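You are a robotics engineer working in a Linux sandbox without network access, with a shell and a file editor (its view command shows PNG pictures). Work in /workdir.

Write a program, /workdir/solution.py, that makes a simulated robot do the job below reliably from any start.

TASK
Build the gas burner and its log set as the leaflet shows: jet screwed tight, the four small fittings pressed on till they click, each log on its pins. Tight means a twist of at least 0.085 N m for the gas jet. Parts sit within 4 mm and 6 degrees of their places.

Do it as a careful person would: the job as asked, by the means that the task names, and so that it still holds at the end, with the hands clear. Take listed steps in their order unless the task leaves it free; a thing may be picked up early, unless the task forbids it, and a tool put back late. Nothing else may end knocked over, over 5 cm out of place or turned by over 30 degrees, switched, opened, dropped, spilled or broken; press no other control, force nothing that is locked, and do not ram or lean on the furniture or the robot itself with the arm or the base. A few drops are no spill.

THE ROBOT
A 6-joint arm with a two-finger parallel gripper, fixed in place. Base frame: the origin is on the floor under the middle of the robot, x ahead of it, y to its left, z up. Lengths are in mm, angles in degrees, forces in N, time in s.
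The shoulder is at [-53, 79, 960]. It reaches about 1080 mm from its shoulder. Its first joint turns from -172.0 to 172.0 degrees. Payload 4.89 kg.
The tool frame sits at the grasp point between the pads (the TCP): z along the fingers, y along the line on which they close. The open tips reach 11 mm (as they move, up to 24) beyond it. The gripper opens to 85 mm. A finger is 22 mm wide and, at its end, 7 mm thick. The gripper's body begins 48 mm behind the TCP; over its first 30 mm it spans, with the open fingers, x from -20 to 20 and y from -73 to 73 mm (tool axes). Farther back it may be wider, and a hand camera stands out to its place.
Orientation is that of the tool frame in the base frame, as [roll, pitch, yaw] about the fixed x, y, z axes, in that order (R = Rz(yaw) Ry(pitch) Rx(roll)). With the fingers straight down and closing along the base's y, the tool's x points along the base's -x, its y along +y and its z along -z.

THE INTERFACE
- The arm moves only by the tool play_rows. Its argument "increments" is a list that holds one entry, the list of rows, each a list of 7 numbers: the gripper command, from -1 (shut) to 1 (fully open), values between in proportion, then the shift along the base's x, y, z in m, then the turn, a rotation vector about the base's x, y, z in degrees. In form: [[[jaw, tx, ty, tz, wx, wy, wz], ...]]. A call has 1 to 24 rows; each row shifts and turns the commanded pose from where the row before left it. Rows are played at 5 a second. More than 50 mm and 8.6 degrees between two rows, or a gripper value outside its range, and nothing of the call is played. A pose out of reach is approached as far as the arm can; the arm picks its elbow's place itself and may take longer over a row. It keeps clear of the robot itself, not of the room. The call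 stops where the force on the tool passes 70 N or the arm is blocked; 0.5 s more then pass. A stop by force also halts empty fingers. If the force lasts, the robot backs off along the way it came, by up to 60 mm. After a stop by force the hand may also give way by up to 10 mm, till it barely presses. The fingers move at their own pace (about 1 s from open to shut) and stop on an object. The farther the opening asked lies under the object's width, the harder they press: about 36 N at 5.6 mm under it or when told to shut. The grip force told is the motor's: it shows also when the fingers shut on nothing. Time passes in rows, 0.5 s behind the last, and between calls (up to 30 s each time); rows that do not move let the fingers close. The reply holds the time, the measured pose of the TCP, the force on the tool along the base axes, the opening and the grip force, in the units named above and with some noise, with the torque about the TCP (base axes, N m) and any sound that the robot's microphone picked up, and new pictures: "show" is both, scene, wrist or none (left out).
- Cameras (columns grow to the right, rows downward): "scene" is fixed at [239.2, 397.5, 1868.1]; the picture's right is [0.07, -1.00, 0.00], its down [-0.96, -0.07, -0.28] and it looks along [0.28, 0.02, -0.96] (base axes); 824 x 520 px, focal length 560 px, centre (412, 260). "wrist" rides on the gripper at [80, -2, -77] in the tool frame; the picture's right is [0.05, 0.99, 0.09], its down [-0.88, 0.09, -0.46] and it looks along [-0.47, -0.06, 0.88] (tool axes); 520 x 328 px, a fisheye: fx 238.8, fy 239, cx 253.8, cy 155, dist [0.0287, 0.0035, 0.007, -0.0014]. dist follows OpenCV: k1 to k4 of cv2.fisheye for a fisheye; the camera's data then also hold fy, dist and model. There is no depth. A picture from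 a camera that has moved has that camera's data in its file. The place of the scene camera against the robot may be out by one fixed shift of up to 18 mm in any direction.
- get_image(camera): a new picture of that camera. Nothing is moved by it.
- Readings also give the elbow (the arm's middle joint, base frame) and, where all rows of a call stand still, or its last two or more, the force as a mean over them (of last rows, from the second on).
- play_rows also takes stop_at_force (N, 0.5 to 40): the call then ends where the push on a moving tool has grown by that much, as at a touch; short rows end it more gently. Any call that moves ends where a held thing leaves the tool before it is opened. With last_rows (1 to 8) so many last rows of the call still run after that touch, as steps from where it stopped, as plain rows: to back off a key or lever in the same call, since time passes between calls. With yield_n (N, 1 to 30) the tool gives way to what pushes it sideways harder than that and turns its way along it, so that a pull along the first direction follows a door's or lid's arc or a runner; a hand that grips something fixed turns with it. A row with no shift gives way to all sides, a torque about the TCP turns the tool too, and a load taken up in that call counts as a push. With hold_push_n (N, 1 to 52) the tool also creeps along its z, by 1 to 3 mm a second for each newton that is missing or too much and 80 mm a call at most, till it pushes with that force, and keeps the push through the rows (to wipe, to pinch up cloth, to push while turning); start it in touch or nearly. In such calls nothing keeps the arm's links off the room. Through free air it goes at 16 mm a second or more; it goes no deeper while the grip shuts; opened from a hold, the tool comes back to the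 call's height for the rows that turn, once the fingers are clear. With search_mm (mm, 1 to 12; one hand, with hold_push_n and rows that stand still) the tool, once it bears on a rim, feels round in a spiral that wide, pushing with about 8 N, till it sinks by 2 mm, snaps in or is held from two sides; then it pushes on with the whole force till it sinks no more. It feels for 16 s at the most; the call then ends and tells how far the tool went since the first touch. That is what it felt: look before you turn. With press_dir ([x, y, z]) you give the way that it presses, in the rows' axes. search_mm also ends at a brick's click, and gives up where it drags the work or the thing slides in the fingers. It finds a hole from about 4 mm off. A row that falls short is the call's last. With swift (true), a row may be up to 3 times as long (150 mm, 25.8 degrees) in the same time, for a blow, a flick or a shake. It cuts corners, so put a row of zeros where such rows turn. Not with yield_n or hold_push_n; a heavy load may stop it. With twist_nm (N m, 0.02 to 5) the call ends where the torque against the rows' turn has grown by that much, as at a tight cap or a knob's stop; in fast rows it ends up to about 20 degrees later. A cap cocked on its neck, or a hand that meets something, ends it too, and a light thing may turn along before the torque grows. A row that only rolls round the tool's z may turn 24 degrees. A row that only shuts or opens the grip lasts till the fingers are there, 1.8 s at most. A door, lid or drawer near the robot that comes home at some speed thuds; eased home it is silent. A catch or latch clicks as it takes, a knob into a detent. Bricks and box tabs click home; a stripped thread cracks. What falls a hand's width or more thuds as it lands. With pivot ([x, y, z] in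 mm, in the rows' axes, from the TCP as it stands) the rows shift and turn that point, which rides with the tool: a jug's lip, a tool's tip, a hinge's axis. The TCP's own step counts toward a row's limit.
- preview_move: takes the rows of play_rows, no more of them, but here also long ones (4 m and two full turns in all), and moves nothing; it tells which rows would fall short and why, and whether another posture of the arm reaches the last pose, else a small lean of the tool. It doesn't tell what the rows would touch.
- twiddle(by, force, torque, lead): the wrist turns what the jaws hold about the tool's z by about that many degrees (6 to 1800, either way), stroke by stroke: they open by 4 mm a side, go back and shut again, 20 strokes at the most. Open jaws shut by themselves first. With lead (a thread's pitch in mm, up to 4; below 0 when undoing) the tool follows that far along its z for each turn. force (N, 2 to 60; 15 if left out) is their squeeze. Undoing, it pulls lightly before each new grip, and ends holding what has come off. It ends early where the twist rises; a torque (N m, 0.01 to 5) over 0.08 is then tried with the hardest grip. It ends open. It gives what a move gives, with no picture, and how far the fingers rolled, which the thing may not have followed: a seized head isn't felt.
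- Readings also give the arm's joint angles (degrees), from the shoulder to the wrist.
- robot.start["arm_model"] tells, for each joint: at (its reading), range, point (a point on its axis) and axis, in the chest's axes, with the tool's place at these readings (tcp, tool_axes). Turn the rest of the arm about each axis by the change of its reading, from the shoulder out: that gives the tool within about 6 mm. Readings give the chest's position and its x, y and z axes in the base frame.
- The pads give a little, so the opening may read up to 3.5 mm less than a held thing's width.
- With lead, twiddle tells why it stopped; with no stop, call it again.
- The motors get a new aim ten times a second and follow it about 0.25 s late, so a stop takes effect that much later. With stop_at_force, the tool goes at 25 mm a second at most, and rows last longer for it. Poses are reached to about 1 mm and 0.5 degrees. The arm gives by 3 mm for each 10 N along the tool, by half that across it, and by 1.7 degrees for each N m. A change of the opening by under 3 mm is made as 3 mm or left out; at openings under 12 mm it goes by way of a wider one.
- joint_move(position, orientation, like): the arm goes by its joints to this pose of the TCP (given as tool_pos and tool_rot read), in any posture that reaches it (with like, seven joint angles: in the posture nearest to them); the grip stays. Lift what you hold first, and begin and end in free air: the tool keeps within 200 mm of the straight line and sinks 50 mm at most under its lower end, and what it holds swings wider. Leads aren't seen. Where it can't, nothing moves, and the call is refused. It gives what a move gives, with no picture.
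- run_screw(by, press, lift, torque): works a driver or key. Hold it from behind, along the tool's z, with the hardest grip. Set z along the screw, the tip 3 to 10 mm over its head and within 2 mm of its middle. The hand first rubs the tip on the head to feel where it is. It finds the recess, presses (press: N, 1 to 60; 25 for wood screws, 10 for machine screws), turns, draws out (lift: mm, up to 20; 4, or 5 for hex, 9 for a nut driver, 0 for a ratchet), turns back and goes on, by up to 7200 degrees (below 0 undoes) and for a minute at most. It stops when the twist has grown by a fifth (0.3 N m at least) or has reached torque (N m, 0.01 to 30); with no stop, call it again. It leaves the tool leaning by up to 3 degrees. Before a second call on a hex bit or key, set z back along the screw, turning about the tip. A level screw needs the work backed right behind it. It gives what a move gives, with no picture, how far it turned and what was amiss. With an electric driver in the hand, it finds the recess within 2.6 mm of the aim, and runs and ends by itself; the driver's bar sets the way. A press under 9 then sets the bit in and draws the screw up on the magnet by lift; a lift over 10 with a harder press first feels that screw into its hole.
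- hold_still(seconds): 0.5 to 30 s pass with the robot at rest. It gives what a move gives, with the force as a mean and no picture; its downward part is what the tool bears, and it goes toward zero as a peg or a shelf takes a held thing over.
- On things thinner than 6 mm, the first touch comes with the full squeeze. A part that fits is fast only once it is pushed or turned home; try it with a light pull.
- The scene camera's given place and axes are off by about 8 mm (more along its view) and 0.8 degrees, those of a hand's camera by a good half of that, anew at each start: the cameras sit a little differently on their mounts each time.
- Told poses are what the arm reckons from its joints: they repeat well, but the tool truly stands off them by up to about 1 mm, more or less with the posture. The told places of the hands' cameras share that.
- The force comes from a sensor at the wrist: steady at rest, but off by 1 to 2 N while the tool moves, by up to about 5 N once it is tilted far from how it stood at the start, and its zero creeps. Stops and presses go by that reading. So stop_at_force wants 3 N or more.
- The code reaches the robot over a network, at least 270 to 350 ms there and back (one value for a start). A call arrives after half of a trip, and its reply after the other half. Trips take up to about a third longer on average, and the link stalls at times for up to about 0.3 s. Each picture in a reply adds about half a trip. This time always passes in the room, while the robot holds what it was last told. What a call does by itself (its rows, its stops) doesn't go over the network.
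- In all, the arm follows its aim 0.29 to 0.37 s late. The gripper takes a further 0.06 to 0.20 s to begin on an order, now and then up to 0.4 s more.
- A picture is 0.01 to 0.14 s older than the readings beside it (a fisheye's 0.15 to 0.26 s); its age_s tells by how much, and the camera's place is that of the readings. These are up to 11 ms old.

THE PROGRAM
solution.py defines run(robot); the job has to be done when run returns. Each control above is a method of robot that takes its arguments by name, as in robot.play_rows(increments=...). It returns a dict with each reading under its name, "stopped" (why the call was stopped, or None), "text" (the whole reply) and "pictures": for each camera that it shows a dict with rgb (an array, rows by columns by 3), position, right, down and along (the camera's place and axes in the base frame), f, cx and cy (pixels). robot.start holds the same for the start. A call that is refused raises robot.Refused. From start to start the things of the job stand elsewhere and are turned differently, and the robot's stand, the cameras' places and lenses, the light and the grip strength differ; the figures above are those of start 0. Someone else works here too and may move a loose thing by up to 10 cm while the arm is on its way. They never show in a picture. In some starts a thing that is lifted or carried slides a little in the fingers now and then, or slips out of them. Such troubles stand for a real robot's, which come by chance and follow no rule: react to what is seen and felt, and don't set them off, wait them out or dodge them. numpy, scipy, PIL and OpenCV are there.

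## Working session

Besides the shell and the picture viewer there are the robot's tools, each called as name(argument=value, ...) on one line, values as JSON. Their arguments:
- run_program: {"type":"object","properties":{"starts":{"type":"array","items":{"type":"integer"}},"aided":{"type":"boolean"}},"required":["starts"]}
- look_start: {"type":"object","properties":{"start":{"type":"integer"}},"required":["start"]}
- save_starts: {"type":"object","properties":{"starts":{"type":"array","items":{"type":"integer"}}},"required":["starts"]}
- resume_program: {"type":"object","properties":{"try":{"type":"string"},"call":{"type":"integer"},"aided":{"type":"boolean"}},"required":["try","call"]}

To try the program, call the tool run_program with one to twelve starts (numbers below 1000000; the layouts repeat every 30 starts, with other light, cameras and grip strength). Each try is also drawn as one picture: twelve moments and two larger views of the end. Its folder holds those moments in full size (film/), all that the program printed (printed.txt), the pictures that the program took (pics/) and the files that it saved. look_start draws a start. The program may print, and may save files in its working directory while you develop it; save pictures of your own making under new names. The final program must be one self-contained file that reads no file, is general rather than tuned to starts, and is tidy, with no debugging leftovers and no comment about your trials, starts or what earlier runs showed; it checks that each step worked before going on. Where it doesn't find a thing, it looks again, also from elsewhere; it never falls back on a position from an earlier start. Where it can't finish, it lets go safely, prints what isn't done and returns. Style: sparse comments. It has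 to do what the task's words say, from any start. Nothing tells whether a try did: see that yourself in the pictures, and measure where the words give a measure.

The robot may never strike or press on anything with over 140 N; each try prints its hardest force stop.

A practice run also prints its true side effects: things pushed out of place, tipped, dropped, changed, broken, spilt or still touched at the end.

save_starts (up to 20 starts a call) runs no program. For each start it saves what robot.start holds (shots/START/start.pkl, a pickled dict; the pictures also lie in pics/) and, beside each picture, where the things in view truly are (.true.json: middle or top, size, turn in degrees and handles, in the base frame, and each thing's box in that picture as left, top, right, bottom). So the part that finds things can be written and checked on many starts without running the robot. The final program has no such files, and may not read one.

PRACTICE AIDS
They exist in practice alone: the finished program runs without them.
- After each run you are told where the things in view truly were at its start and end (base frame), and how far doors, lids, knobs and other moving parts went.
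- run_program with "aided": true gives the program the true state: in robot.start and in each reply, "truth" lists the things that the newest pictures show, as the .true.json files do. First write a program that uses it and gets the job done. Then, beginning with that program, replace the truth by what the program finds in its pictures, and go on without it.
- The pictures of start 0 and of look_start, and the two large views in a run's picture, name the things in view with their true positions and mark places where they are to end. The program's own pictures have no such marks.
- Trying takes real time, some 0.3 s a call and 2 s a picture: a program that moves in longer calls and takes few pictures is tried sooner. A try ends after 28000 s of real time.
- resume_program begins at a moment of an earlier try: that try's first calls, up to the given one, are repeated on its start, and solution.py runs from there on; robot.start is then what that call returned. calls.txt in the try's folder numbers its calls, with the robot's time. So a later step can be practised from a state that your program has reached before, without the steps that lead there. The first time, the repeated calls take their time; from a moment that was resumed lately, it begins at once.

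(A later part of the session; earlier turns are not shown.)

```bash
cd /workdir; ls; ls dev dev/src; wc -l dev/src/*; cat dev/src/01*.py dev/src/02*.py
```

```text
__pycache__
dev
pics
runs
shots
solution.py
start0
dev:
a.out
b.out
bak
build.sh
cache
crop.py
data.py
dbg.py
dv.py
e1.py
e2.py
e3.py
e4.py
ecommon.py
ed.py
ex1.py
ex2.py
ex3.py
ex4.py
face0.pkl
face1.pkl
fit.py
geo.py
kv.py
lib0.py
m0.png
m1.png
m2.png
m3.png
m34.png
m4.png
m_bar.py
m_big.py
m_pan.py
m_pan2.py
m_small.py
meas2.pkl
meas3_0.pkl
meas3_1.pkl
mj.py
mont.py
offl.py
pan0.pkl
reach.py
slips.py
sol.py
src
sum.sh
sum2.py
t.out
t.png
t.py
t1.py
t2.py
t_bar.py
t_btn.py
t_chk.py
t_chk2.py
t_face.py
t_find.py
t_leaf.py
t_lf2.py
t_lf3.py
t_meas.py
t_meas2.py
t_meas3.py
t_pan.py
t_plan.py
t_reg.py
t_wrong.py
tail.py
tail2.py
tail3.py
tr.py
v.png
v1.png
view.py

dev/src:
01_geometry.py
02_models.py
03_vision.py
04_finding.py
05_arm.py
06_grasps.py
07_bench.py
08_hands.py
09_job.py
   92 dev/src/01_geometry.py
  186 dev/src/02_models.py
  223 dev/src/03_vision.py
  252 dev/src/04_finding.py
  204 dev/src/05_arm.py
  149 dev/src/06_grasps.py
  226 dev/src/07_bench.py
  231 dev/src/08_hands.py
  196 dev/src/09_job.py
 1759 total
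"""Builds the gas log burner: jet, burner bar, four fittings, two grate bars, five logs.

Lengths are in mm and angles in degrees; a pose is a 4 x 4 matrix in the base frame.
"""
import itertools
from collections import namedtuple
from contextlib import suppress
from functools import lru_cache

import cv2
import numpy as np
from scipy.spatial import ConvexHull
from scipy.spatial.transform import Rotation

norm = np.linalg.norm
UP = np.array([0.0, 0.0, 1.0])


class Trouble(Exception):
    """A step did not work."""


# ---------------------------------------------------------------- poses

def unit(v):
    v = np.asarray(v, float)
    return v / np.maximum(norm(v, axis=-1, keepdims=True), 1e-12)


def turn(vector):
    return cv2.Rodrigues(np.radians(np.asarray(vector, float)))[0]


def turn_vector(R):
    return Rotation.from_matrix(R).as_rotvec(degrees=True)


def rx(a):
    return turn((a, 0, 0))


def ry(a):
    return turn((0, a, 0))


def rz(a):
    return turn((0, 0, a))


def pose(p=(0, 0, 0), R=np.eye(3)):
    T = np.eye(4)
    T[:3, :3], T[:3, 3] = R, p
    return T


def inverse(T):
    return np.linalg.inv(T)


def apply(T, points):
    return np.asarray(points, float) @ T[:3, :3].T + T[:3, 3]


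def twist(x):
    return pose(x[:3], turn(x[3:6]))


def shifted(T, d):
    return pose(T[:3, 3] + d, T[:3, :3])


def bearing(v):
    return np.degrees(np.arctan2(v[1], v[0]))


def heading(a):
    return rz(a)[:, 0]


def angle_between(a, b):
    return np.degrees(np.arccos(np.clip(unit(a) @ unit(b), -1, 1)))


def swing(a, b):
    """The least turn that takes the direction a to b."""
    return turn(unit(np.cross(a, b)) * angle_between(a, b))


def wrap(a, period=360):
    return (a + period / 2) % period - period / 2


# ---------------------------------------------------------------- shapes of the kit

class Solid:
    """A convex piece of one material; trust tells how exact its outline is."""

    def __init__(self, tone, points, trust=1.0):
        self.tone, self.points, self.trust = tone, np.array(points, float), trust
        hull = ConvexHull(self.points)
        self.faces = self.points[hull.simplices]
        distinct = np.unique(np.round(hull.equations, 4), axis=0, return_index=True)[1]
        self.planes = hull.equations[distinct]
        self.box = np.array([self.points.min(0), self.points.max(0)])
        self.middle = self.box.mean(0)
        self.radius = norm(self.points - self.middle, axis=1).max()


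class Shape:
    def __init__(self, *solids):
        self.solids, self.bulk = solids, [s for s in solids if s.tone != 'hole']
        self.points = np.vstack([s.points for s in self.bulk])
        self.box = np.array([self.points.min(0), self.points.max(0)])
        self.middle = self.box.mean(0)
        self.radius = norm(self.points - self.middle, axis=1).max()
        self.boxes = np.array([s.box for s in self.bulk])
        self.tone, self._skin = solids[0].tone, None

    def core(self):
        """The solids of the main material."""
        return Shape(*[s for s in self.solids if s.tone == self.tone])

    def holds(self, points):
        return np.any([(points @ s.planes[:, :3].T + s.planes[:, 3]).max(-1) < 0 for s in self.bulk], axis=0)

    def skin(self):
        """Points all over the surface."""
        if self._skin is None:
            step = 3.0 if self.radius < 200 else 8.0
            points = []
            for a, b, c in np.vstack([s.faces for s in self.bulk]):
                n = int(max(norm(a - b), norm(b - c), norm(c - a)) / step) + 1
                i, j = np.nonzero(np.add.outer(np.arange(n + 1), np.arange(n + 1)) <= n)
                points.append(a + np.outer(i / n, b - a) + np.outer(j / n, c - a))
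            points = np.vstack(points)
            self._skin = points[np.unique(np.floor(points / step), axis=0, return_index=True)[1]]
        return self._skin


def block(tone, xs, ys, zs, trust=1.0):
    return Solid(tone, list(itertools.product(xs, ys, zs)), trust)


def bevelled(tone, xs, ys, zs, bevel, trust=1.0):
    points = np.array(list(itertools.product(xs, ys, zs)))
    inward = bevel * np.sign(points.mean(0) - points)
    return Solid(tone, np.vstack([points + inward * (1 - axis) for axis in np.eye(3)]), trust)


def lathe(tone, profile, at=(0, 0), sides=24, trust=1.0):
    angles = (np.arange(sides) + 0.5) * 2 * np.pi / sides
    return Solid(tone, [(at[0] + r * np.cos(a), at[1] + r * np.sin(a), z)
                        for r, z in profile for a in angles], trust)


def rod(tone, r, low, high, at=(0, 0), sides=24):
    return lathe(tone, [(r, low), (r, high)], at, sides)


def pin(low, high, at, tone='pin'):
    return lathe(tone, [(3.5, low), (3.5, high - 2.5), (2.3, high)], at, 16)


def log_shape(tone, half, r, axis, top, hole, pins=()):
    angles = np.arange(32) * np.pi / 16
    body = Solid(tone, [(x, r * np.cos(a), np.clip(axis + min(r, 21.4) * np.sin(a), 0, top))
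                        for x in (-half, half) for a in angles], 0.1)
    holes = [rod('hole', 4.15, *span, (x, 0)) for x in (-hole, hole) for span in ((top - 1, top + 0.1), (-0.1, 1))]
    return Shape(body, *holes, *[pin(top, top + 15, (x, 0)) for x in pins])


def grate_shape():
    solids = [block('iron', (-76.6, 76.6), (-8.7, 8.7), (45.5, 55))]
    for s in (-1, 1):
        solids += [block('iron', (s * 59.3, s * 76.7), (-8.5, 8.5), (5.6, 45.5)),
                   block('iron', (s * 59.3, s * 76.7), (-15.6, 15.6), (0, 5.6)),
                   pin(55, 77.5, (s * 45, 0))]
    return Shape(*solids)


def bar_shape():
    ports = [rod('hole', 0.85, 22.1, 22.25, (x, y), 8) for x in range(-99, 100, 6) for y in (-4.5, 4.5)]
    return Shape(block('shine', (-107.5, 112.5), (-12.3, 12.3), (21.2, 22.2), 0.4),
                 lathe('shine', [(14, 20.6), (10, 22.2)], (-122, 0), trust=0.4),
                 bevelled('steel', (-107.5, 112.9), (-12.7, 12.7), (4.2, 21.8), 1, 0.1),
                 lathe('steel', [(14.5, 0), (14.5, 20.4)], (-122, 0), trust=0.1),
                 block('pin', (112.9, 130.8), (-8.9, 8.9), (11, 12)),
                 block('steel', (112.9, 130.8), (-8.9, 8.9), (4, 11), 0.1),
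                 rod('hole', 3.7, 11.5, 12.1, (122, 0)), *ports)


DECK = 16.0
SPINE = 17.5
STUDS = {'pilot hood': -85, 'spark electrode': -40, 'flame sensor': 5, 'igniter button': 110}
STUD_ROW = -86.4


def pan_shape():
    solids = [bevelled('pan', (-154.8, 154.8), (-107.25, 107.25), (4, DECK), 1),
              block('pan', (-90, 90), (-50, 50), (0, 4)),
              block('label', (29.9, 82.1), (-92, -80.8), (DECK, DECK + 0.3)),
              rod('brass', 12, DECK, 22.2, (-122, SPINE), 6),
              rod('brass', 3.4, 22.2, 30, (-122, SPINE), 12),
              rod('pin', 7.9, DECK, 38, (122, SPINE)),
              rod('pin', 2.8, 38, 50, (122, SPINE), 12)]
    for x in STUDS.values():
        solids += [rod('brass', 10.4, DECK, 20.2, (x, STUD_ROW)),
                   pin(20.2, 30, (x, STUD_ROW), 'brass')]
    for x, y in itertools.product((-80, 80), (-68, 68)):
        solids.append(rod('pin', 2.8, DECK, 30, (x, SPINE + y), 12))
    return Shape(*solids)


SHAPES = {
    'burner pan': pan_shape(),
    'leaflet': Shape(block('card', (-210, 210), (4, 193), (0, 3)),
                     Solid('paper', [(x, y, z) for x in (-210, 210)
                                     for y, z in ((0, 0), (135, 265), (138, 263), (4, 0))])),
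    'wooden rest': Shape(block('wood', (-62, 62), (-8, 8), (0, 6)),
                         *[block('wood', (s * 62, s * 78), (-25, 25), (0, 8)) for s in (-1, 1)]),
    'gas jet': Shape(rod('brass', 10.3, 0, 12.2, sides=6),
                     lathe('brass', [(6, 12.2), (6, 16), (2.8, 19)])),
    'burner bar': bar_shape(),
    'pilot hood': Shape(lathe('brass', [(8.3, 0), (8.3, 15.3), (5, 19.2)]),
                        rod('brass', 4.9, 19.2, 27.8),
                        lathe('brass', [(8.8, 27.8), (8.8, 30.4), (2.5, 36)])),
    'spark electrode': Shape(lathe('white', [(8.4, 0), (8.4, 18), (5.4, 28.6)]),
                             rod('pin', 1.1, 28.6, 40, sides=8)),
    'flame sensor': Shape(lathe('copper', [(8.3, 0), (8.3, 14.7), (4.2, 17.7)]),
                          lathe('copper', [(4.2, 17.7), (4.2, 36), (1.8, 44)])),
    'igniter button': Shape(lathe('red', [(11.8, 0), (11.8, 18.2), (9.3, 21.2)]), rod('hole', 4.1, -0.1, 0.1)),
    'grate bar': grate_shape(),
    'oak log': log_shape('oak', 139.7, 23, 14.6, 34.2, 80, (-100, 0, 100)),
    'ash log': log_shape('ash', 114.8, 20, 15, 34.2, 80, (-58, 0, 58)),
    'birch log': log_shape('white', 74.6, 14.3, 10.8, 24.2, 49.7),
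    'charred log': log_shape('iron', 69.8, 14.4, 10.8, 24.2, 45),
}
SHAPES['studs'] = Shape(*[s for s in SHAPES['burner pan'].solids if s.tone != 'pan'])


class Thing:
    def __init__(self, name, T, fell=False):
        self.name, self.shape, self.T, self.fell = name, SHAPES[name], T, fell

    def middle(self):
        return apply(self.T, self.shape.middle)

    def spin(self, angle):
        centre = apply(self.T, self.shape.core().middle)
        self.T = pose(centre, rz(angle)) @ pose(-centre) @ self.T


# ---------------------------------------------------------------- shape of the hand

def tip_reach(width):
    """How far the fingertips reach beyond the TCP."""
    return np.sqrt(57.5 ** 2 - (width / 2 - 5.6) ** 2) - 33


@lru_cache(None)
def hand_boxes(width):
    """Low and high corners of the boxes that fill the hand: four for the fingertips, the camera's last."""
    z, h = tip_reach(width), width / 2
    boxes = []
    for half, inner, outer, back, front in ((11, h, h + 7.5, z - 38, z), (9, h + 7.5, h + 12.5, z - 38, z - 6),
                                            (14, h + 1, h + 32, z - 62, z - 38),
                                            (20, min(h + 1, 8), max(h + 32, 68), -88, z - 62)):
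        boxes += [((-half, s * inner, back), (half, s * outer, front)) for s in (-1, 1)]
    boxes += [((-20, -45, -106), (20, 45, -62)), ((-40, -40, -290), (40, 40, -104)),
              ((-60, -21, -125), (-20, 21, -85)), ((40, -20, -132), (102, 20, -82))]
    return np.sort(np.array(boxes, float), axis=1)


@lru_cache(None)
def hand_shape(width):
    return Shape(*[block('hand', *(box + [[-0.8], [0.8]]).T) for box in hand_boxes(width)[:-1]])
```

```bash
cd /workdir; cat dev/src/03*.py dev/src/04*.py
```

```text
# ---------------------------------------------------------------- pictures and outline fitting

class View:
    """A picture, its camera, and the hand as it stood when it was taken."""

    def __init__(self, picture, tool=None, width=85):
        self.rgb = picture['rgb']
        U, _, Vt = np.linalg.svd(np.array([picture['right'], picture['down'], picture['along']]).T)
        self.told = self.T = pose(picture['position'], U @ Vt)
        self.f = np.array([picture['f'], picture.get('fy', picture['f'])])
        self.c = np.array([picture['cx'], picture['cy']])
        self.k = picture['dist'] if picture.get('model') == 'fisheye' else None
        self.tool = tool
        self.hand = [] if tool is None else [(hand_shape(round(width)), tool)]
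        r, g, b = cv2.split(self.rgb.astype(np.float32))
        self.channels = cv2.GaussianBlur(np.dstack([(r + g + b) / 3, 1.2 * (r - g), (r + g) / 2 - b]),
                                         (0, 0), 0.5)
        r, g, b = cv2.split(np.log(cv2.GaussianBlur(self.rgb.astype(np.float32), (0, 0), 0.7) + 12))
        self.shades = np.dstack([(r + g + b) / 3, r - g, g - b])
        self.chances, self.covers = {}, {}

    def again(self, mount):
        """The same picture, with a better value for the camera's error."""
        self.T, self.covers = self.told @ mount, {}
        return self

    def bulge(self, angle):
        a = angle * angle
        return 1 + a * (self.k[0] + a * (self.k[1] + a * (self.k[2] + a * self.k[3])))

    def pixels(self, local):
        if self.k is None:
            return local[..., :2] / np.maximum(local[..., 2:], 1e-3) * self.f + self.c
        r = np.hypot(local[..., 0], local[..., 1]) + 1e-9
        angle = np.minimum(np.arctan2(r, local[..., 2]), 1.5)
        return local[..., :2] * (angle * self.bulge(angle) / r)[..., None] * self.f + self.c

    def project(self, points):
        return self.pixels(apply(inverse(self.T), points))

    def rays(self, uv):
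        m = (np.asarray(uv, float) - self.c) / self.f
        if self.k is None:
            return unit(np.concatenate([m, np.ones_like(m[..., :1])], -1)) @ self.T[:3, :3].T
        r = angle = norm(m, axis=-1, keepdims=True) + 1e-9
        for _ in range(6):
            angle = r / self.bulge(angle)
        return np.concatenate([m * np.sin(angle) / r, np.cos(angle)], -1) @ self.T[:3, :3].T

    def inside(self, uv, margin=5):
        rows, cols = self.rgb.shape[:2]
        ok = (uv >= margin).all(-1) & (uv[..., 0] < cols - 1 - margin) & (uv[..., 1] < rows - 1 - margin)
        if self.k is not None:
            ok &= norm(uv - (cols / 2, rows / 2), axis=-1) < 0.52 * cols
        return ok

    def mask(self, scene=()):
        """One where neither the hand nor the scene is in the picture, at half size."""
        if not self.covers:
            rows, cols = self.rgb.shape[:2]
            uv = np.dstack(np.meshgrid(np.arange(0, cols, 2), np.arange(0, rows, 2)))
            self.covers = {'frame': self.inside(uv, 3), 'rays': self.rays(uv).reshape(-1, 3) @ self.T[:3, :3]}
        free = self.covers['frame'].copy()
        for shape, T in (*self.hand, *scene):
            key = shape, T.tobytes()
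            if key not in self.covers:
                self.covers[key] = cast([(shape, inverse(self.T) @ T)], np.zeros(3), self.covers['rays']) < 0
            free &= self.covers[key].reshape(free.shape)
        return np.float32(free)

    def shades_at(self, points):
        uv = self.project(points)
        return sample(self.shades, uv[None])[0][sample(self.mask(), uv[None] / 2)[0] > 0.99]


def sample(image, uv, mode=cv2.INTER_LINEAR):
    uv = np.asarray(uv, np.float32)
    return cv2.remap(image, uv[..., 0], uv[..., 1], mode, borderMode=cv2.BORDER_REPLICATE)


def passes(rays, centre, radius):
    along = rays @ centre
    return (centre @ centre - along ** 2 < radius ** 2) & (along > -radius)


def cast(scene, origin, rays):
    """Index of the first solid that each ray meets, or -1."""
    nearest, first, k = np.full(len(rays), np.inf), np.full(len(rays), -1), 0
    for shape, T in scene:
        o = (origin - T[:3, 3]) @ T[:3, :3]
        near = np.nonzero(passes(rays, apply(T, shape.middle) - origin, shape.radius))[0]
        d = rays[near] @ T[:3, :3]
        for solid in shape.solids:
            close = passes(d, solid.middle - o, solid.radius) if len(near) else near
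            if close.any():
                i, slope = near[close], d[close] @ solid.planes[:, :3].T
                t = -(solid.planes[:, :3] @ o + solid.planes[:, 3]) / np.where(slope == 0, 1e-9, slope)
                enter = np.where(slope < 0, t, -np.inf).max(1)
                leave = np.where(slope >= 0, t, np.inf).min(1)
                hit = (enter < leave) & (enter > 0) & (enter < nearest[i])
                nearest[i[hit]], first[i[hit]] = enter[hit], k
            k += 1
    return first


def outline(view, shape, T, others=()):
    """Visible outline of a shape: points in its own frame, their pixels, outward normals and solids."""
    eye = apply(inverse(T), view.T[:3, 3])
    rows = [np.zeros((0, 7))]
    for k, solid in enumerate(shape.solids):
        if solid.radius * view.f[0] < 1.9 * norm(solid.middle - eye):
            continue
        d = unit(solid.points - eye)
        ahead = unit(d.mean(0))
        if (d @ ahead).min() < 0.05:
            continue
        side = unit(np.cross(ahead, (0.3, 0.5, 0.81)))
        flat = np.c_[d @ side, d @ np.cross(ahead, side)] / (d @ ahead)[:, None]
        i = cv2.convexHull(np.float32(flat * 1000), returnPoints=False)[:, 0]
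        j = np.roll(i, -1)
        length = norm(d[i] - d[j], axis=1) * view.f[0] + 1e-9
        ends = np.r_[0, np.cumsum(length)]
        step = 1.5 if ends[-1] < 300 else 4.0
        at = np.arange(step / 2, ends[-1], step)
        e = np.searchsorted(ends, at, side='right') - 1
        a, b = solid.points[i[e]], solid.points[j[e]]
        t = (at - ends[e]) / length[e]
        wa, wb = (1 - t) * norm(b - eye, axis=1), t * norm(a - eye, axis=1)
        out = unit(np.cross(a - eye, b - eye))
        out *= -np.sign(out @ ahead)[:, None]
        rows.append(np.c_[a + (b - a) * (wb / (wa + wb))[:, None], out, np.full(len(e), k)])
    rows = np.vstack(rows)
    points, out, origin = apply(T, rows[:, :3]), rows[:, 3:6] @ T[:3, :3].T, view.T[:3, 3]
    uv, rays = view.project(points), unit(points - origin)
    scene = [(shape, T), *others, *view.hand]
    tones = np.array([s.tone for part, _ in scene for s in part.solids] + ['table'])
    inner = cast(scene, origin, unit(rays - out * 0.5 / view.f[0]))
    outer = cast(scene, origin, unit(rays + out / view.f[0]))
    ok = view.inside(uv) & (inner == rows[:, 6]) & (tones[inner] != tones[outer]) & (tones[outer] != 'hand')
    normals = unit(view.project(points + 0.1 * out) - uv)
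    return rows[ok, :3], uv[ok], normals[ok], [shape.solids[k] for k in inner[ok]]


def find_edges(view, uv, normals, hole, reach):
    """Offset along each normal of the likeliest edge, and its contrast."""
    steps = np.arange(-reach - 1.5, reach + 1.6, 0.5)
    profile = sample(view.channels, uv[:, None] + normals[:, None] * steps[:, None], cv2.INTER_CUBIC)
    change = profile[:, 3:] - profile[:, :-3]
    contrast = norm(change, axis=2)
    contrast[hole] = np.maximum(change[hole, :, 0], 0) * 60 / (profile[hole, :, 0].max(1, keepdims=True) + 10)
    at = (steps[3:] + steps[:-3]) / 2
    mid = contrast[:, 1:-1]
    worth = mid * (mid >= contrast[:, :-2]) * (mid > contrast[:, 2:]) * np.exp(-0.6 * (at[1:-1] / reach) ** 2)
    row, j = np.arange(len(uv)), worth.argmax(1) + 1
    a, b, c = contrast[row, j - 1], contrast[row, j], contrast[row, j + 1]
    found = worth.max(1) > 0
    offset = at[j] + 0.25 * (a - c) / np.minimum(a - 2 * b + c, -1e-6)
    return np.where(found, offset, reach), np.where(found, b, 0)


def fit_outline(place, spread, shape, views, others=(), reaches=(5, 3, 2, 1.5)):
    """Adjusts parameters x until the shape's outline lies on the edges in the pictures.

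    place(x, view) gives the camera's and the shape's pose; spread tells how far x may stray from zero.
    Returns x and the share of the outline that lies on an edge.
    """
    spread = np.array(spread, float)
    x, agree = np.zeros(len(spread)), 0.0
    for reach in reaches:
        marks = []
        for view in views:
            view.T, T = place(x, view)
            points, uv, normals, solids = outline(view, shape, T, others)
            if len(points):
                offset, contrast = find_edges(view, uv, normals, np.array([s.tone == 'hole' for s in solids]), reach)
                marks.append((view, points, uv + normals * offset[:, None], normals,
                              np.clip((contrast - 4) / 25, 0, 1), [s.trust for s in solids]))
        if not marks:
            return x, 0.0

        def misses(y):
            out = []
            for view, points, target, normals, *_ in marks:
                camera, T = place(y, view)
                out.append(((view.pixels(apply(inverse(camera) @ T, points)) - target) * normals).sum(1))
            return np.concatenate(out)

        weight, trust = [np.concatenate([m[k] for m in marks]) for k in (4, 5)]
        miss = misses(x)
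        slope = np.array([misses(x + 0.01 * e) - miss for e in np.eye(len(x))]).T / 0.01
        step = np.zeros(len(x))
        for scale in np.geomspace(reach / 2, max(0.35, reach / 6), 8):
            w = weight * trust ** min(1, 2 / reach) / (1 + ((miss + slope @ step) / scale) ** 2)
            step = -np.linalg.solve(slope.T @ (slope * w[:, None]) + np.diag(spread ** -2),
                                    slope.T @ (w * miss) + x / spread ** 2)
        x = x + step
        agree = np.average((abs(miss + slope @ step) * trust ** 0.4 < 0.8) & (weight > 0.15), weights=trust)
    return x, agree


def fit_pose(shape, T, views, spread, others=(), axes=np.eye(3), reaches=(5, 3, 2, 1.5), about=None, starts=()):
    """Refines a pose, also from other starts; spread limits its shifts and turns along the given axes."""
    frame = pose(apply(T, shape.middle) if about is None else about, axes)
    best = T, -1.0
    for start in (np.zeros(6), *starts):
        local = twist(start) @ inverse(frame) @ T
        x, agree = fit_outline(lambda y, view: (view.T, frame @ twist(y) @ local),
                               spread, shape, views, others, reaches)
        if agree > best[1] + 0.05:
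            best = frame @ twist(x) @ local, agree
    return best


def calibrate(pan, views, mount, others=(), reaches=(9, 7, 5, 4, 3, 2, 1.5, 1.5)):
    """Finds the pan's pose together with the error of the hand camera's told place."""
    def place(x, view):
        return view.told @ mount @ twist(x[4:]), pan @ pose(x[:3], rz(x[3]))

    x, agree = fit_outline(place, [20, 20, 20, 5, 4, 4, 7, 0.6, 0.6, 0.6],
                           SHAPES['burner pan'], views, others, reaches)
    return pan @ pose(x[:3], rz(x[3])), mount @ twist(x[4:]), agree


# ---------------------------------------------------------------- finding things

# Mean and spread of log brightness against the table, and of log red/green and green/blue against the pan.
TONES = {
    'white': ((0.28, 0.03, 0.07), (0.22, 0.03, 0.04)),
    'shine': ((0.06, 0.01, 0.04), (0.22, 0.025, 0.035)),
    'paper': ((-0.05, 0.03, 0.08), (0.35, 0.03, 0.045)),
    'ash': ((-0.40, 0.07, 0.09), (0.25, 0.035, 0.045)),
    'pan': ((-0.55, 0.0, 0.0), (0.17, 0.02, 0.025)),
    'iron': ((-1.0, 0.04, 0.05), (0.22, 0.04, 0.06)),
    'oak': ((-0.79, 0.27, 0.30), (0.24, 0.05, 0.10)),
    'wood': ((-0.15, 0.23, 0.30), (0.22, 0.05, 0.11)),
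    'brass': ((-0.50, 0.26, 0.72), (0.36, 0.08, 0.22)),
    'copper': ((-0.59, 0.55, 0.57), (0.34, 0.12, 0.22)),
    'red': ((-0.59, 0.96, 0.09), (0.25, 0.16, 0.20)),
}


class Palette:
    """Tells the kit's materials from the table, in the light and colour cast of this camera."""

    def __init__(self, pan, views):
        around = np.stack(np.meshgrid(np.arange(-190, 191, 5.0), np.arange(-140, 141, 5.0), [DECK]), -1)
        beyond = np.maximum(abs(around[..., 0]) - 155, abs(around[..., 1]) - 107)
        deck, table = [np.median(np.vstack([v.shades_at(apply(pan, around[zone])) for v in views]), axis=0)
                       for zone in (beyond < -10, beyond > 20)]
        self.neutral, self.table = deck * (0, 1, 1), (table - deck) * (0, 1, 1)
        self.level = table[0]

    def chance(self, view, tone):
        """Per pixel, how likely it shows this material (or the table)."""
        if not view.chances:
            shades = view.shades - np.float32(self.neutral)
            plain = shades[::2, ::2][view.mask() > 0]
            plain = plain[(abs(plain[:, 1:] - self.table[1:]) < (0.035, 0.05)).all(1), 0]
            shades[..., 0] -= np.percentile(plain, 60) if len(plain) > 800 else self.level

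            def density(mean, spread):
                d = ((shades - np.float32(mean)) / np.float32(spread)) ** 2 @ np.ones(3, np.float32)
                return (1 + d / 12) ** -7.5 / np.float32(np.prod(spread))

            table = density(self.table, (0.15, 0.02, 0.032)) \
                + 0.1 * density(self.table - (0.35, 0, 0), (0.2, 0.028, 0.05))
            kinds = {name: 0.3 * density(*TONES[name]) for name in TONES}
            kit = sum(kinds.values())
            view.chances = {name: np.float16(own / (0.9 * own + 0.1 * kit + table + 0.5))
                            for name, own in kinds.items()}
            view.chances['table'] = np.float16(table / (table + kit + 0.5))
        return np.float32(view.chances[tone])


class Chart:
    """A level grid over a convex area, onto which pictures are laid."""

    def __init__(self, area, step, margin=0):
        low, high = area.min(0) - margin, area.max(0) + margin + step
        self.xy = np.dstack(np.meshgrid(np.arange(low[0], high[0], step), np.arange(low[1], high[1], step)))
        self.within = cv2.fillConvexPoly(np.zeros(self.xy.shape[:2], np.uint8), np.int32((area - low) / step), 1) > 0
        self.step = step

    def lay(self, views, images, masks, height):
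        """The mean of the images on the plane at this height; zero where none sees it."""
        rows, cols = self.within.shape
        coarse = np.dstack(np.meshgrid(np.arange(-2.5, cols + 6, 4), np.arange(-2.5, rows + 6, 4)))
        points = np.dstack([self.xy[0, 0] + coarse * self.step, np.full(coarse.shape[:2], height)])
        total, weights = 0, 0.02
        for view, image, mask in zip(views, images, masks):
            found = np.dstack([view.project(points), unit(points - view.T[:3, 3])[..., 2] ** 4])
            found = cv2.resize(np.float32(found), None, fx=4, fy=4)[4:4 + rows, 4:4 + cols]
            weight = sample(mask, found[..., :2] / 2) * found[..., 2]
            total = total + np.atleast_3d(sample(image, found[..., :2])) * weight[..., None]
            weights = weights + weight
        return total / weights[..., None]

    def peaks(self, score, count, apart):
        score = np.where(self.within, score, -9)
        for _ in range(count):
            at = np.unravel_index(score.argmax(), score.shape)
            yield at, score[at]
            score[norm(self.xy - self.xy[at], axis=2) < apart] = -9


def disc(centre, radius):
    return np.array([centre[:2] + radius * heading(a)[:2] for a in range(0, 360, 30)])


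def resting(name, R):
    """The pose of a part that is turned by R, lies on the plane z = 0 and has its middle over the origin."""
    shape = SHAPES[name]
    return pose([*-(R @ shape.middle)[:2], -(shape.points @ R.T)[:, 2].min()], R)


SMALL = 'gas jet', 'igniter button', 'pilot hood', 'spark electrode', 'flame sensor'
SQUAT = 'gas jet', 'igniter button'
# The ways in which a part may lie, the usual one first.
LIES = {
    'gas jet': [np.eye(3), ry(90)],
    'igniter button': [np.eye(3), ry(90), ry(180)],
    'pilot hood': [ry(89), np.eye(3)],
    'spark electrode': [ry(90), np.eye(3)],
    'flame sensor': [ry(101), np.eye(3)],
    'grate bar': [np.eye(3), rx(98)],
    'burner bar': [rx(a) for a in (0, 90, -90, 180)],
    'oak log': [rx(a) for a in (0, 48, 90, 126)],
    'ash log': [rx(a) for a in (0, 52, 90, 123)],
    'birch log': [rx(a) for a in (0, 52, 90)],
    'charred log': [rx(a) for a in (0, 52, 90)],
}


def propped(thing):
    """Whether a part may rest on something other than the table."""
    return thing.name == 'burner bar' or thing.fell and thing.name not in SMALL


def roll_of(thing):
    """How far a log or the burner bar has rolled over."""
    angle = np.degrees(np.arctan2(thing.T[2, 1], thing.T[2, 2]))
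    return angle if abs(angle) > 30 and thing.name not in (*SMALL, 'grate bar') else 0


@lru_cache(None)
def stencils(name, way, step):
    """Height of a part's widest section, and for each yaw that section and the rim round it."""
    shape, lie = SHAPES[name].core(), resting(name, LIES.get(name, [np.eye(3)])[way])
    n = int((norm(apply(lie, shape.points)[:, :2], axis=1).max() * 1.12 + 12) / step)
    grid = np.dstack(np.meshgrid(*[np.arange(-n, n + 1) * step] * 2))

    def section(T, height):
        return shape.holds(apply(inverse(T), np.dstack([grid, np.full(grid.shape[:2], height)])))

    heights = np.arange(1.5, 54, 2)
    areas = np.array([section(lie, h).sum() for h in heights])
    height = heights[areas > 0.98 * areas.max()].mean()
    span = 360 if abs(lie[2, 2]) < 0.9 or name == 'burner bar' else 1 if name in SMALL else 180
    out = []
    for yaw in np.arange(0, span, 15 if name in SMALL else 5):
        inside = section(pose(R=rz(yaw)) @ lie, height)
        away = cv2.distanceTransform(np.uint8(~inside), cv2.DIST_L2, 5) * step
        depth = cv2.distanceTransform(np.uint8(inside), cv2.DIST_L2, 5).max() * step
        rim = (away > 3 + 0.06 * depth) & (away < 10 + 0.2 * depth)
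        out.append((pose(R=rz(yaw)) @ lie, np.float32(inside / inside.sum()), np.float32(rim / rim.sum())))
    return height, out


def match(chart, name, way, floor, layer):
    """Candidate poses of a part; layer(height) tells where it looks like the part and like its surroundings."""
    height, turns = stencils(name, way, chart.step)
    like, unlike = cv2.split(layer(floor + height))
    best, which = np.full(like.shape, -9, np.float32), np.zeros(like.shape, int)
    for k, (_, inside, rim) in enumerate(turns):
        score = cv2.filter2D(like, -1, inside, borderType=0) + cv2.filter2D(unlike, -1, rim, borderType=0)
        which[score > best] = k
        best = np.maximum(best, score)
    for at, score in chart.peaks(best, 3, max(12, 0.3 * SHAPES[name].radius)):
        yield shifted(turns[which[at]][0], [*chart.xy[at], floor]), score


def find_pan(views, centre):
    """The pan's pose and the camera's error, from a dark grey oblong on a light, warm ground."""
    chart, images = Chart(disc(centre, 450), 6, 150), []
    for view in views:
        warm = view.shades @ np.float32([1, 1.5, 1.5])
        warm = np.clip(warm - np.percentile(warm[::2, ::2][view.mask() > 0], 70), -1, 0)
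        images.append(np.dstack([-warm, warm]))
    masks = [v.mask() for v in views]
    found = []
    for T, _ in match(chart, 'burner pan', 0, centre[2], lambda z: chart.lay(views, images, masks, z)):
        for flip in (0, 180):
            found.append(calibrate(T @ pose(R=rz(flip)), views, np.eye(4)))
    return max(found, key=lambda f: f[2])


class Table:
    """The table top's height and outline, and the wall along its far edge."""

    def __init__(self, pan, views, palette):
        self.height, chart = pan[2, 3], Chart(disc(pan[:3, 3], 950), 5)
        bare = chart.lay(views, [palette.chance(v, 'table') for v in views], [v.mask() for v in views], self.height)
        solid = cv2.morphologyEx(np.uint8(bare[..., 0] > 0.7), cv2.MORPH_OPEN, np.ones((5, 5)))
        _, labels, stats, _ = cv2.connectedComponentsWithStats(cv2.dilate(solid, np.ones((9, 9))))
        top = (labels == 1 + stats[1:, 4].argmax()) & (solid > 0)
        self.area = cv2.convexHull(np.float32(chart.xy[top]))[:, 0]
        a, b, c, _ = cv2.boxPoints(cv2.minAreaRect(self.area))
        back = unit(min(a - b, c - b, key=norm))
        back *= np.sign(back @ ((a + c) / 2 - SHOULDER[:2]))
        self.wall = np.r_[back, 0], (self.area @ back).max()

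    def inset(self, thing):
        points = apply(thing.T, list(itertools.product(*thing.shape.box.T)))
        return min(cv2.pointPolygonTest(self.area, (float(x), float(y)), True) for x, y, _ in points)


def patches(name, views, palette, table, others):
    """Candidate poses of a large thing, from the patch that it hides of the table top."""
    chart = Chart(table.area, 5, 60)
    images = [1 - 2 * palette.chance(v, 'table') for v in views]
    hidden = chart.lay(views, images, [v.mask(others) for v in views], table.height)[..., 0] * chart.within
    return [T for T, _ in match(chart, name, 0, table.height, lambda z: np.dstack([hidden, -hidden]))]


def find_leaflet(pan, views, palette, table):
    found = []
    for T in patches('leaflet', views, palette, table, [(pan.shape, pan.T)]):
        thing = Thing('leaflet', T)
        if T[:3, 1] @ (thing.middle() - SHOULDER) < 0:
            thing.spin(180)
        found.append((thing, settle(thing, views, (), 20, (9, 6, 4, 3, 2, 1.5))))
    return max(found, key=lambda f: f[1])[0]


def settle(thing, views, others=(), spread=6.0, reaches=(4, 3, 2, 1.5), shifts=()):
    """Refines the pose of a thing that lies still; returns the share of its outline that agrees."""
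    tipping = (3, 4, 1.5) if propped(thing) and len(views) > 1 else (0.05, 0.05, 0.05)
    thing.T, agree = fit_pose(thing.shape, thing.T, views, (spread, spread, *tipping, 10), others,
                              rz(bearing(thing.T[:3, 0])), reaches, starts=[(d, 0, 0, 0, 0, 0) for d in shifts])
    return agree


def spins(name, T):
    """Turns of a lying part that its stencil hardly tells apart."""
    if abs(T[2, 2]) < 0.9:
        return range(0, 360, 30 if name in SQUAT else 180)
    return {'burner bar': (0, 180), 'gas jet': (0, 20, 40)}.get(name, (0,))


def find(name, views, palette, floor, area, known, ways=(0,), fell=False, ground='table'):
    """The likeliest place of a part among what the known things leave uncovered, and its worth."""
    shape, others = SHAPES[name], [(t.shape, t.T) for t in known]
    chart = Chart(area, 2 if name in SMALL else 3.5, shape.radius)
    floor += 2 * (name == 'burner bar')
    masks, images = [v.mask(others) for v in views], []
    for view in views:
        own, bare = palette.chance(view, shape.tone), palette.chance(view, ground)
        images.append(np.dstack([own - bare, 0.5 * bare - own]))
    reaches = (6, 4, 3, 2, 1.5) if name in SMALL else (7, 5, 3, 2, 1.5)
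    shifts = () if name in SMALL or len(views) > 5 else (-5, 5, -10, 10, -16, 16)
    best = None, 0
    for way in ways:
        for T, score in match(chart, name, way, floor, lambda z: chart.lay(views, images, masks, z)):
            # Upside down a part has the same outline, and is told only by its bore.
            score *= 1.08 if name in SMALL and T[2, 2] < -0.9 else 1
            if score < max(0.2, best[1]):
                break
            for angle in spins(name, T):
                thing = Thing(name, T, fell)
                thing.spin(angle)
                worth = score * settle(thing, views, others, 6, reaches, shifts)
                best = max(best, (thing, worth), key=lambda b: b[1])
    return best
```

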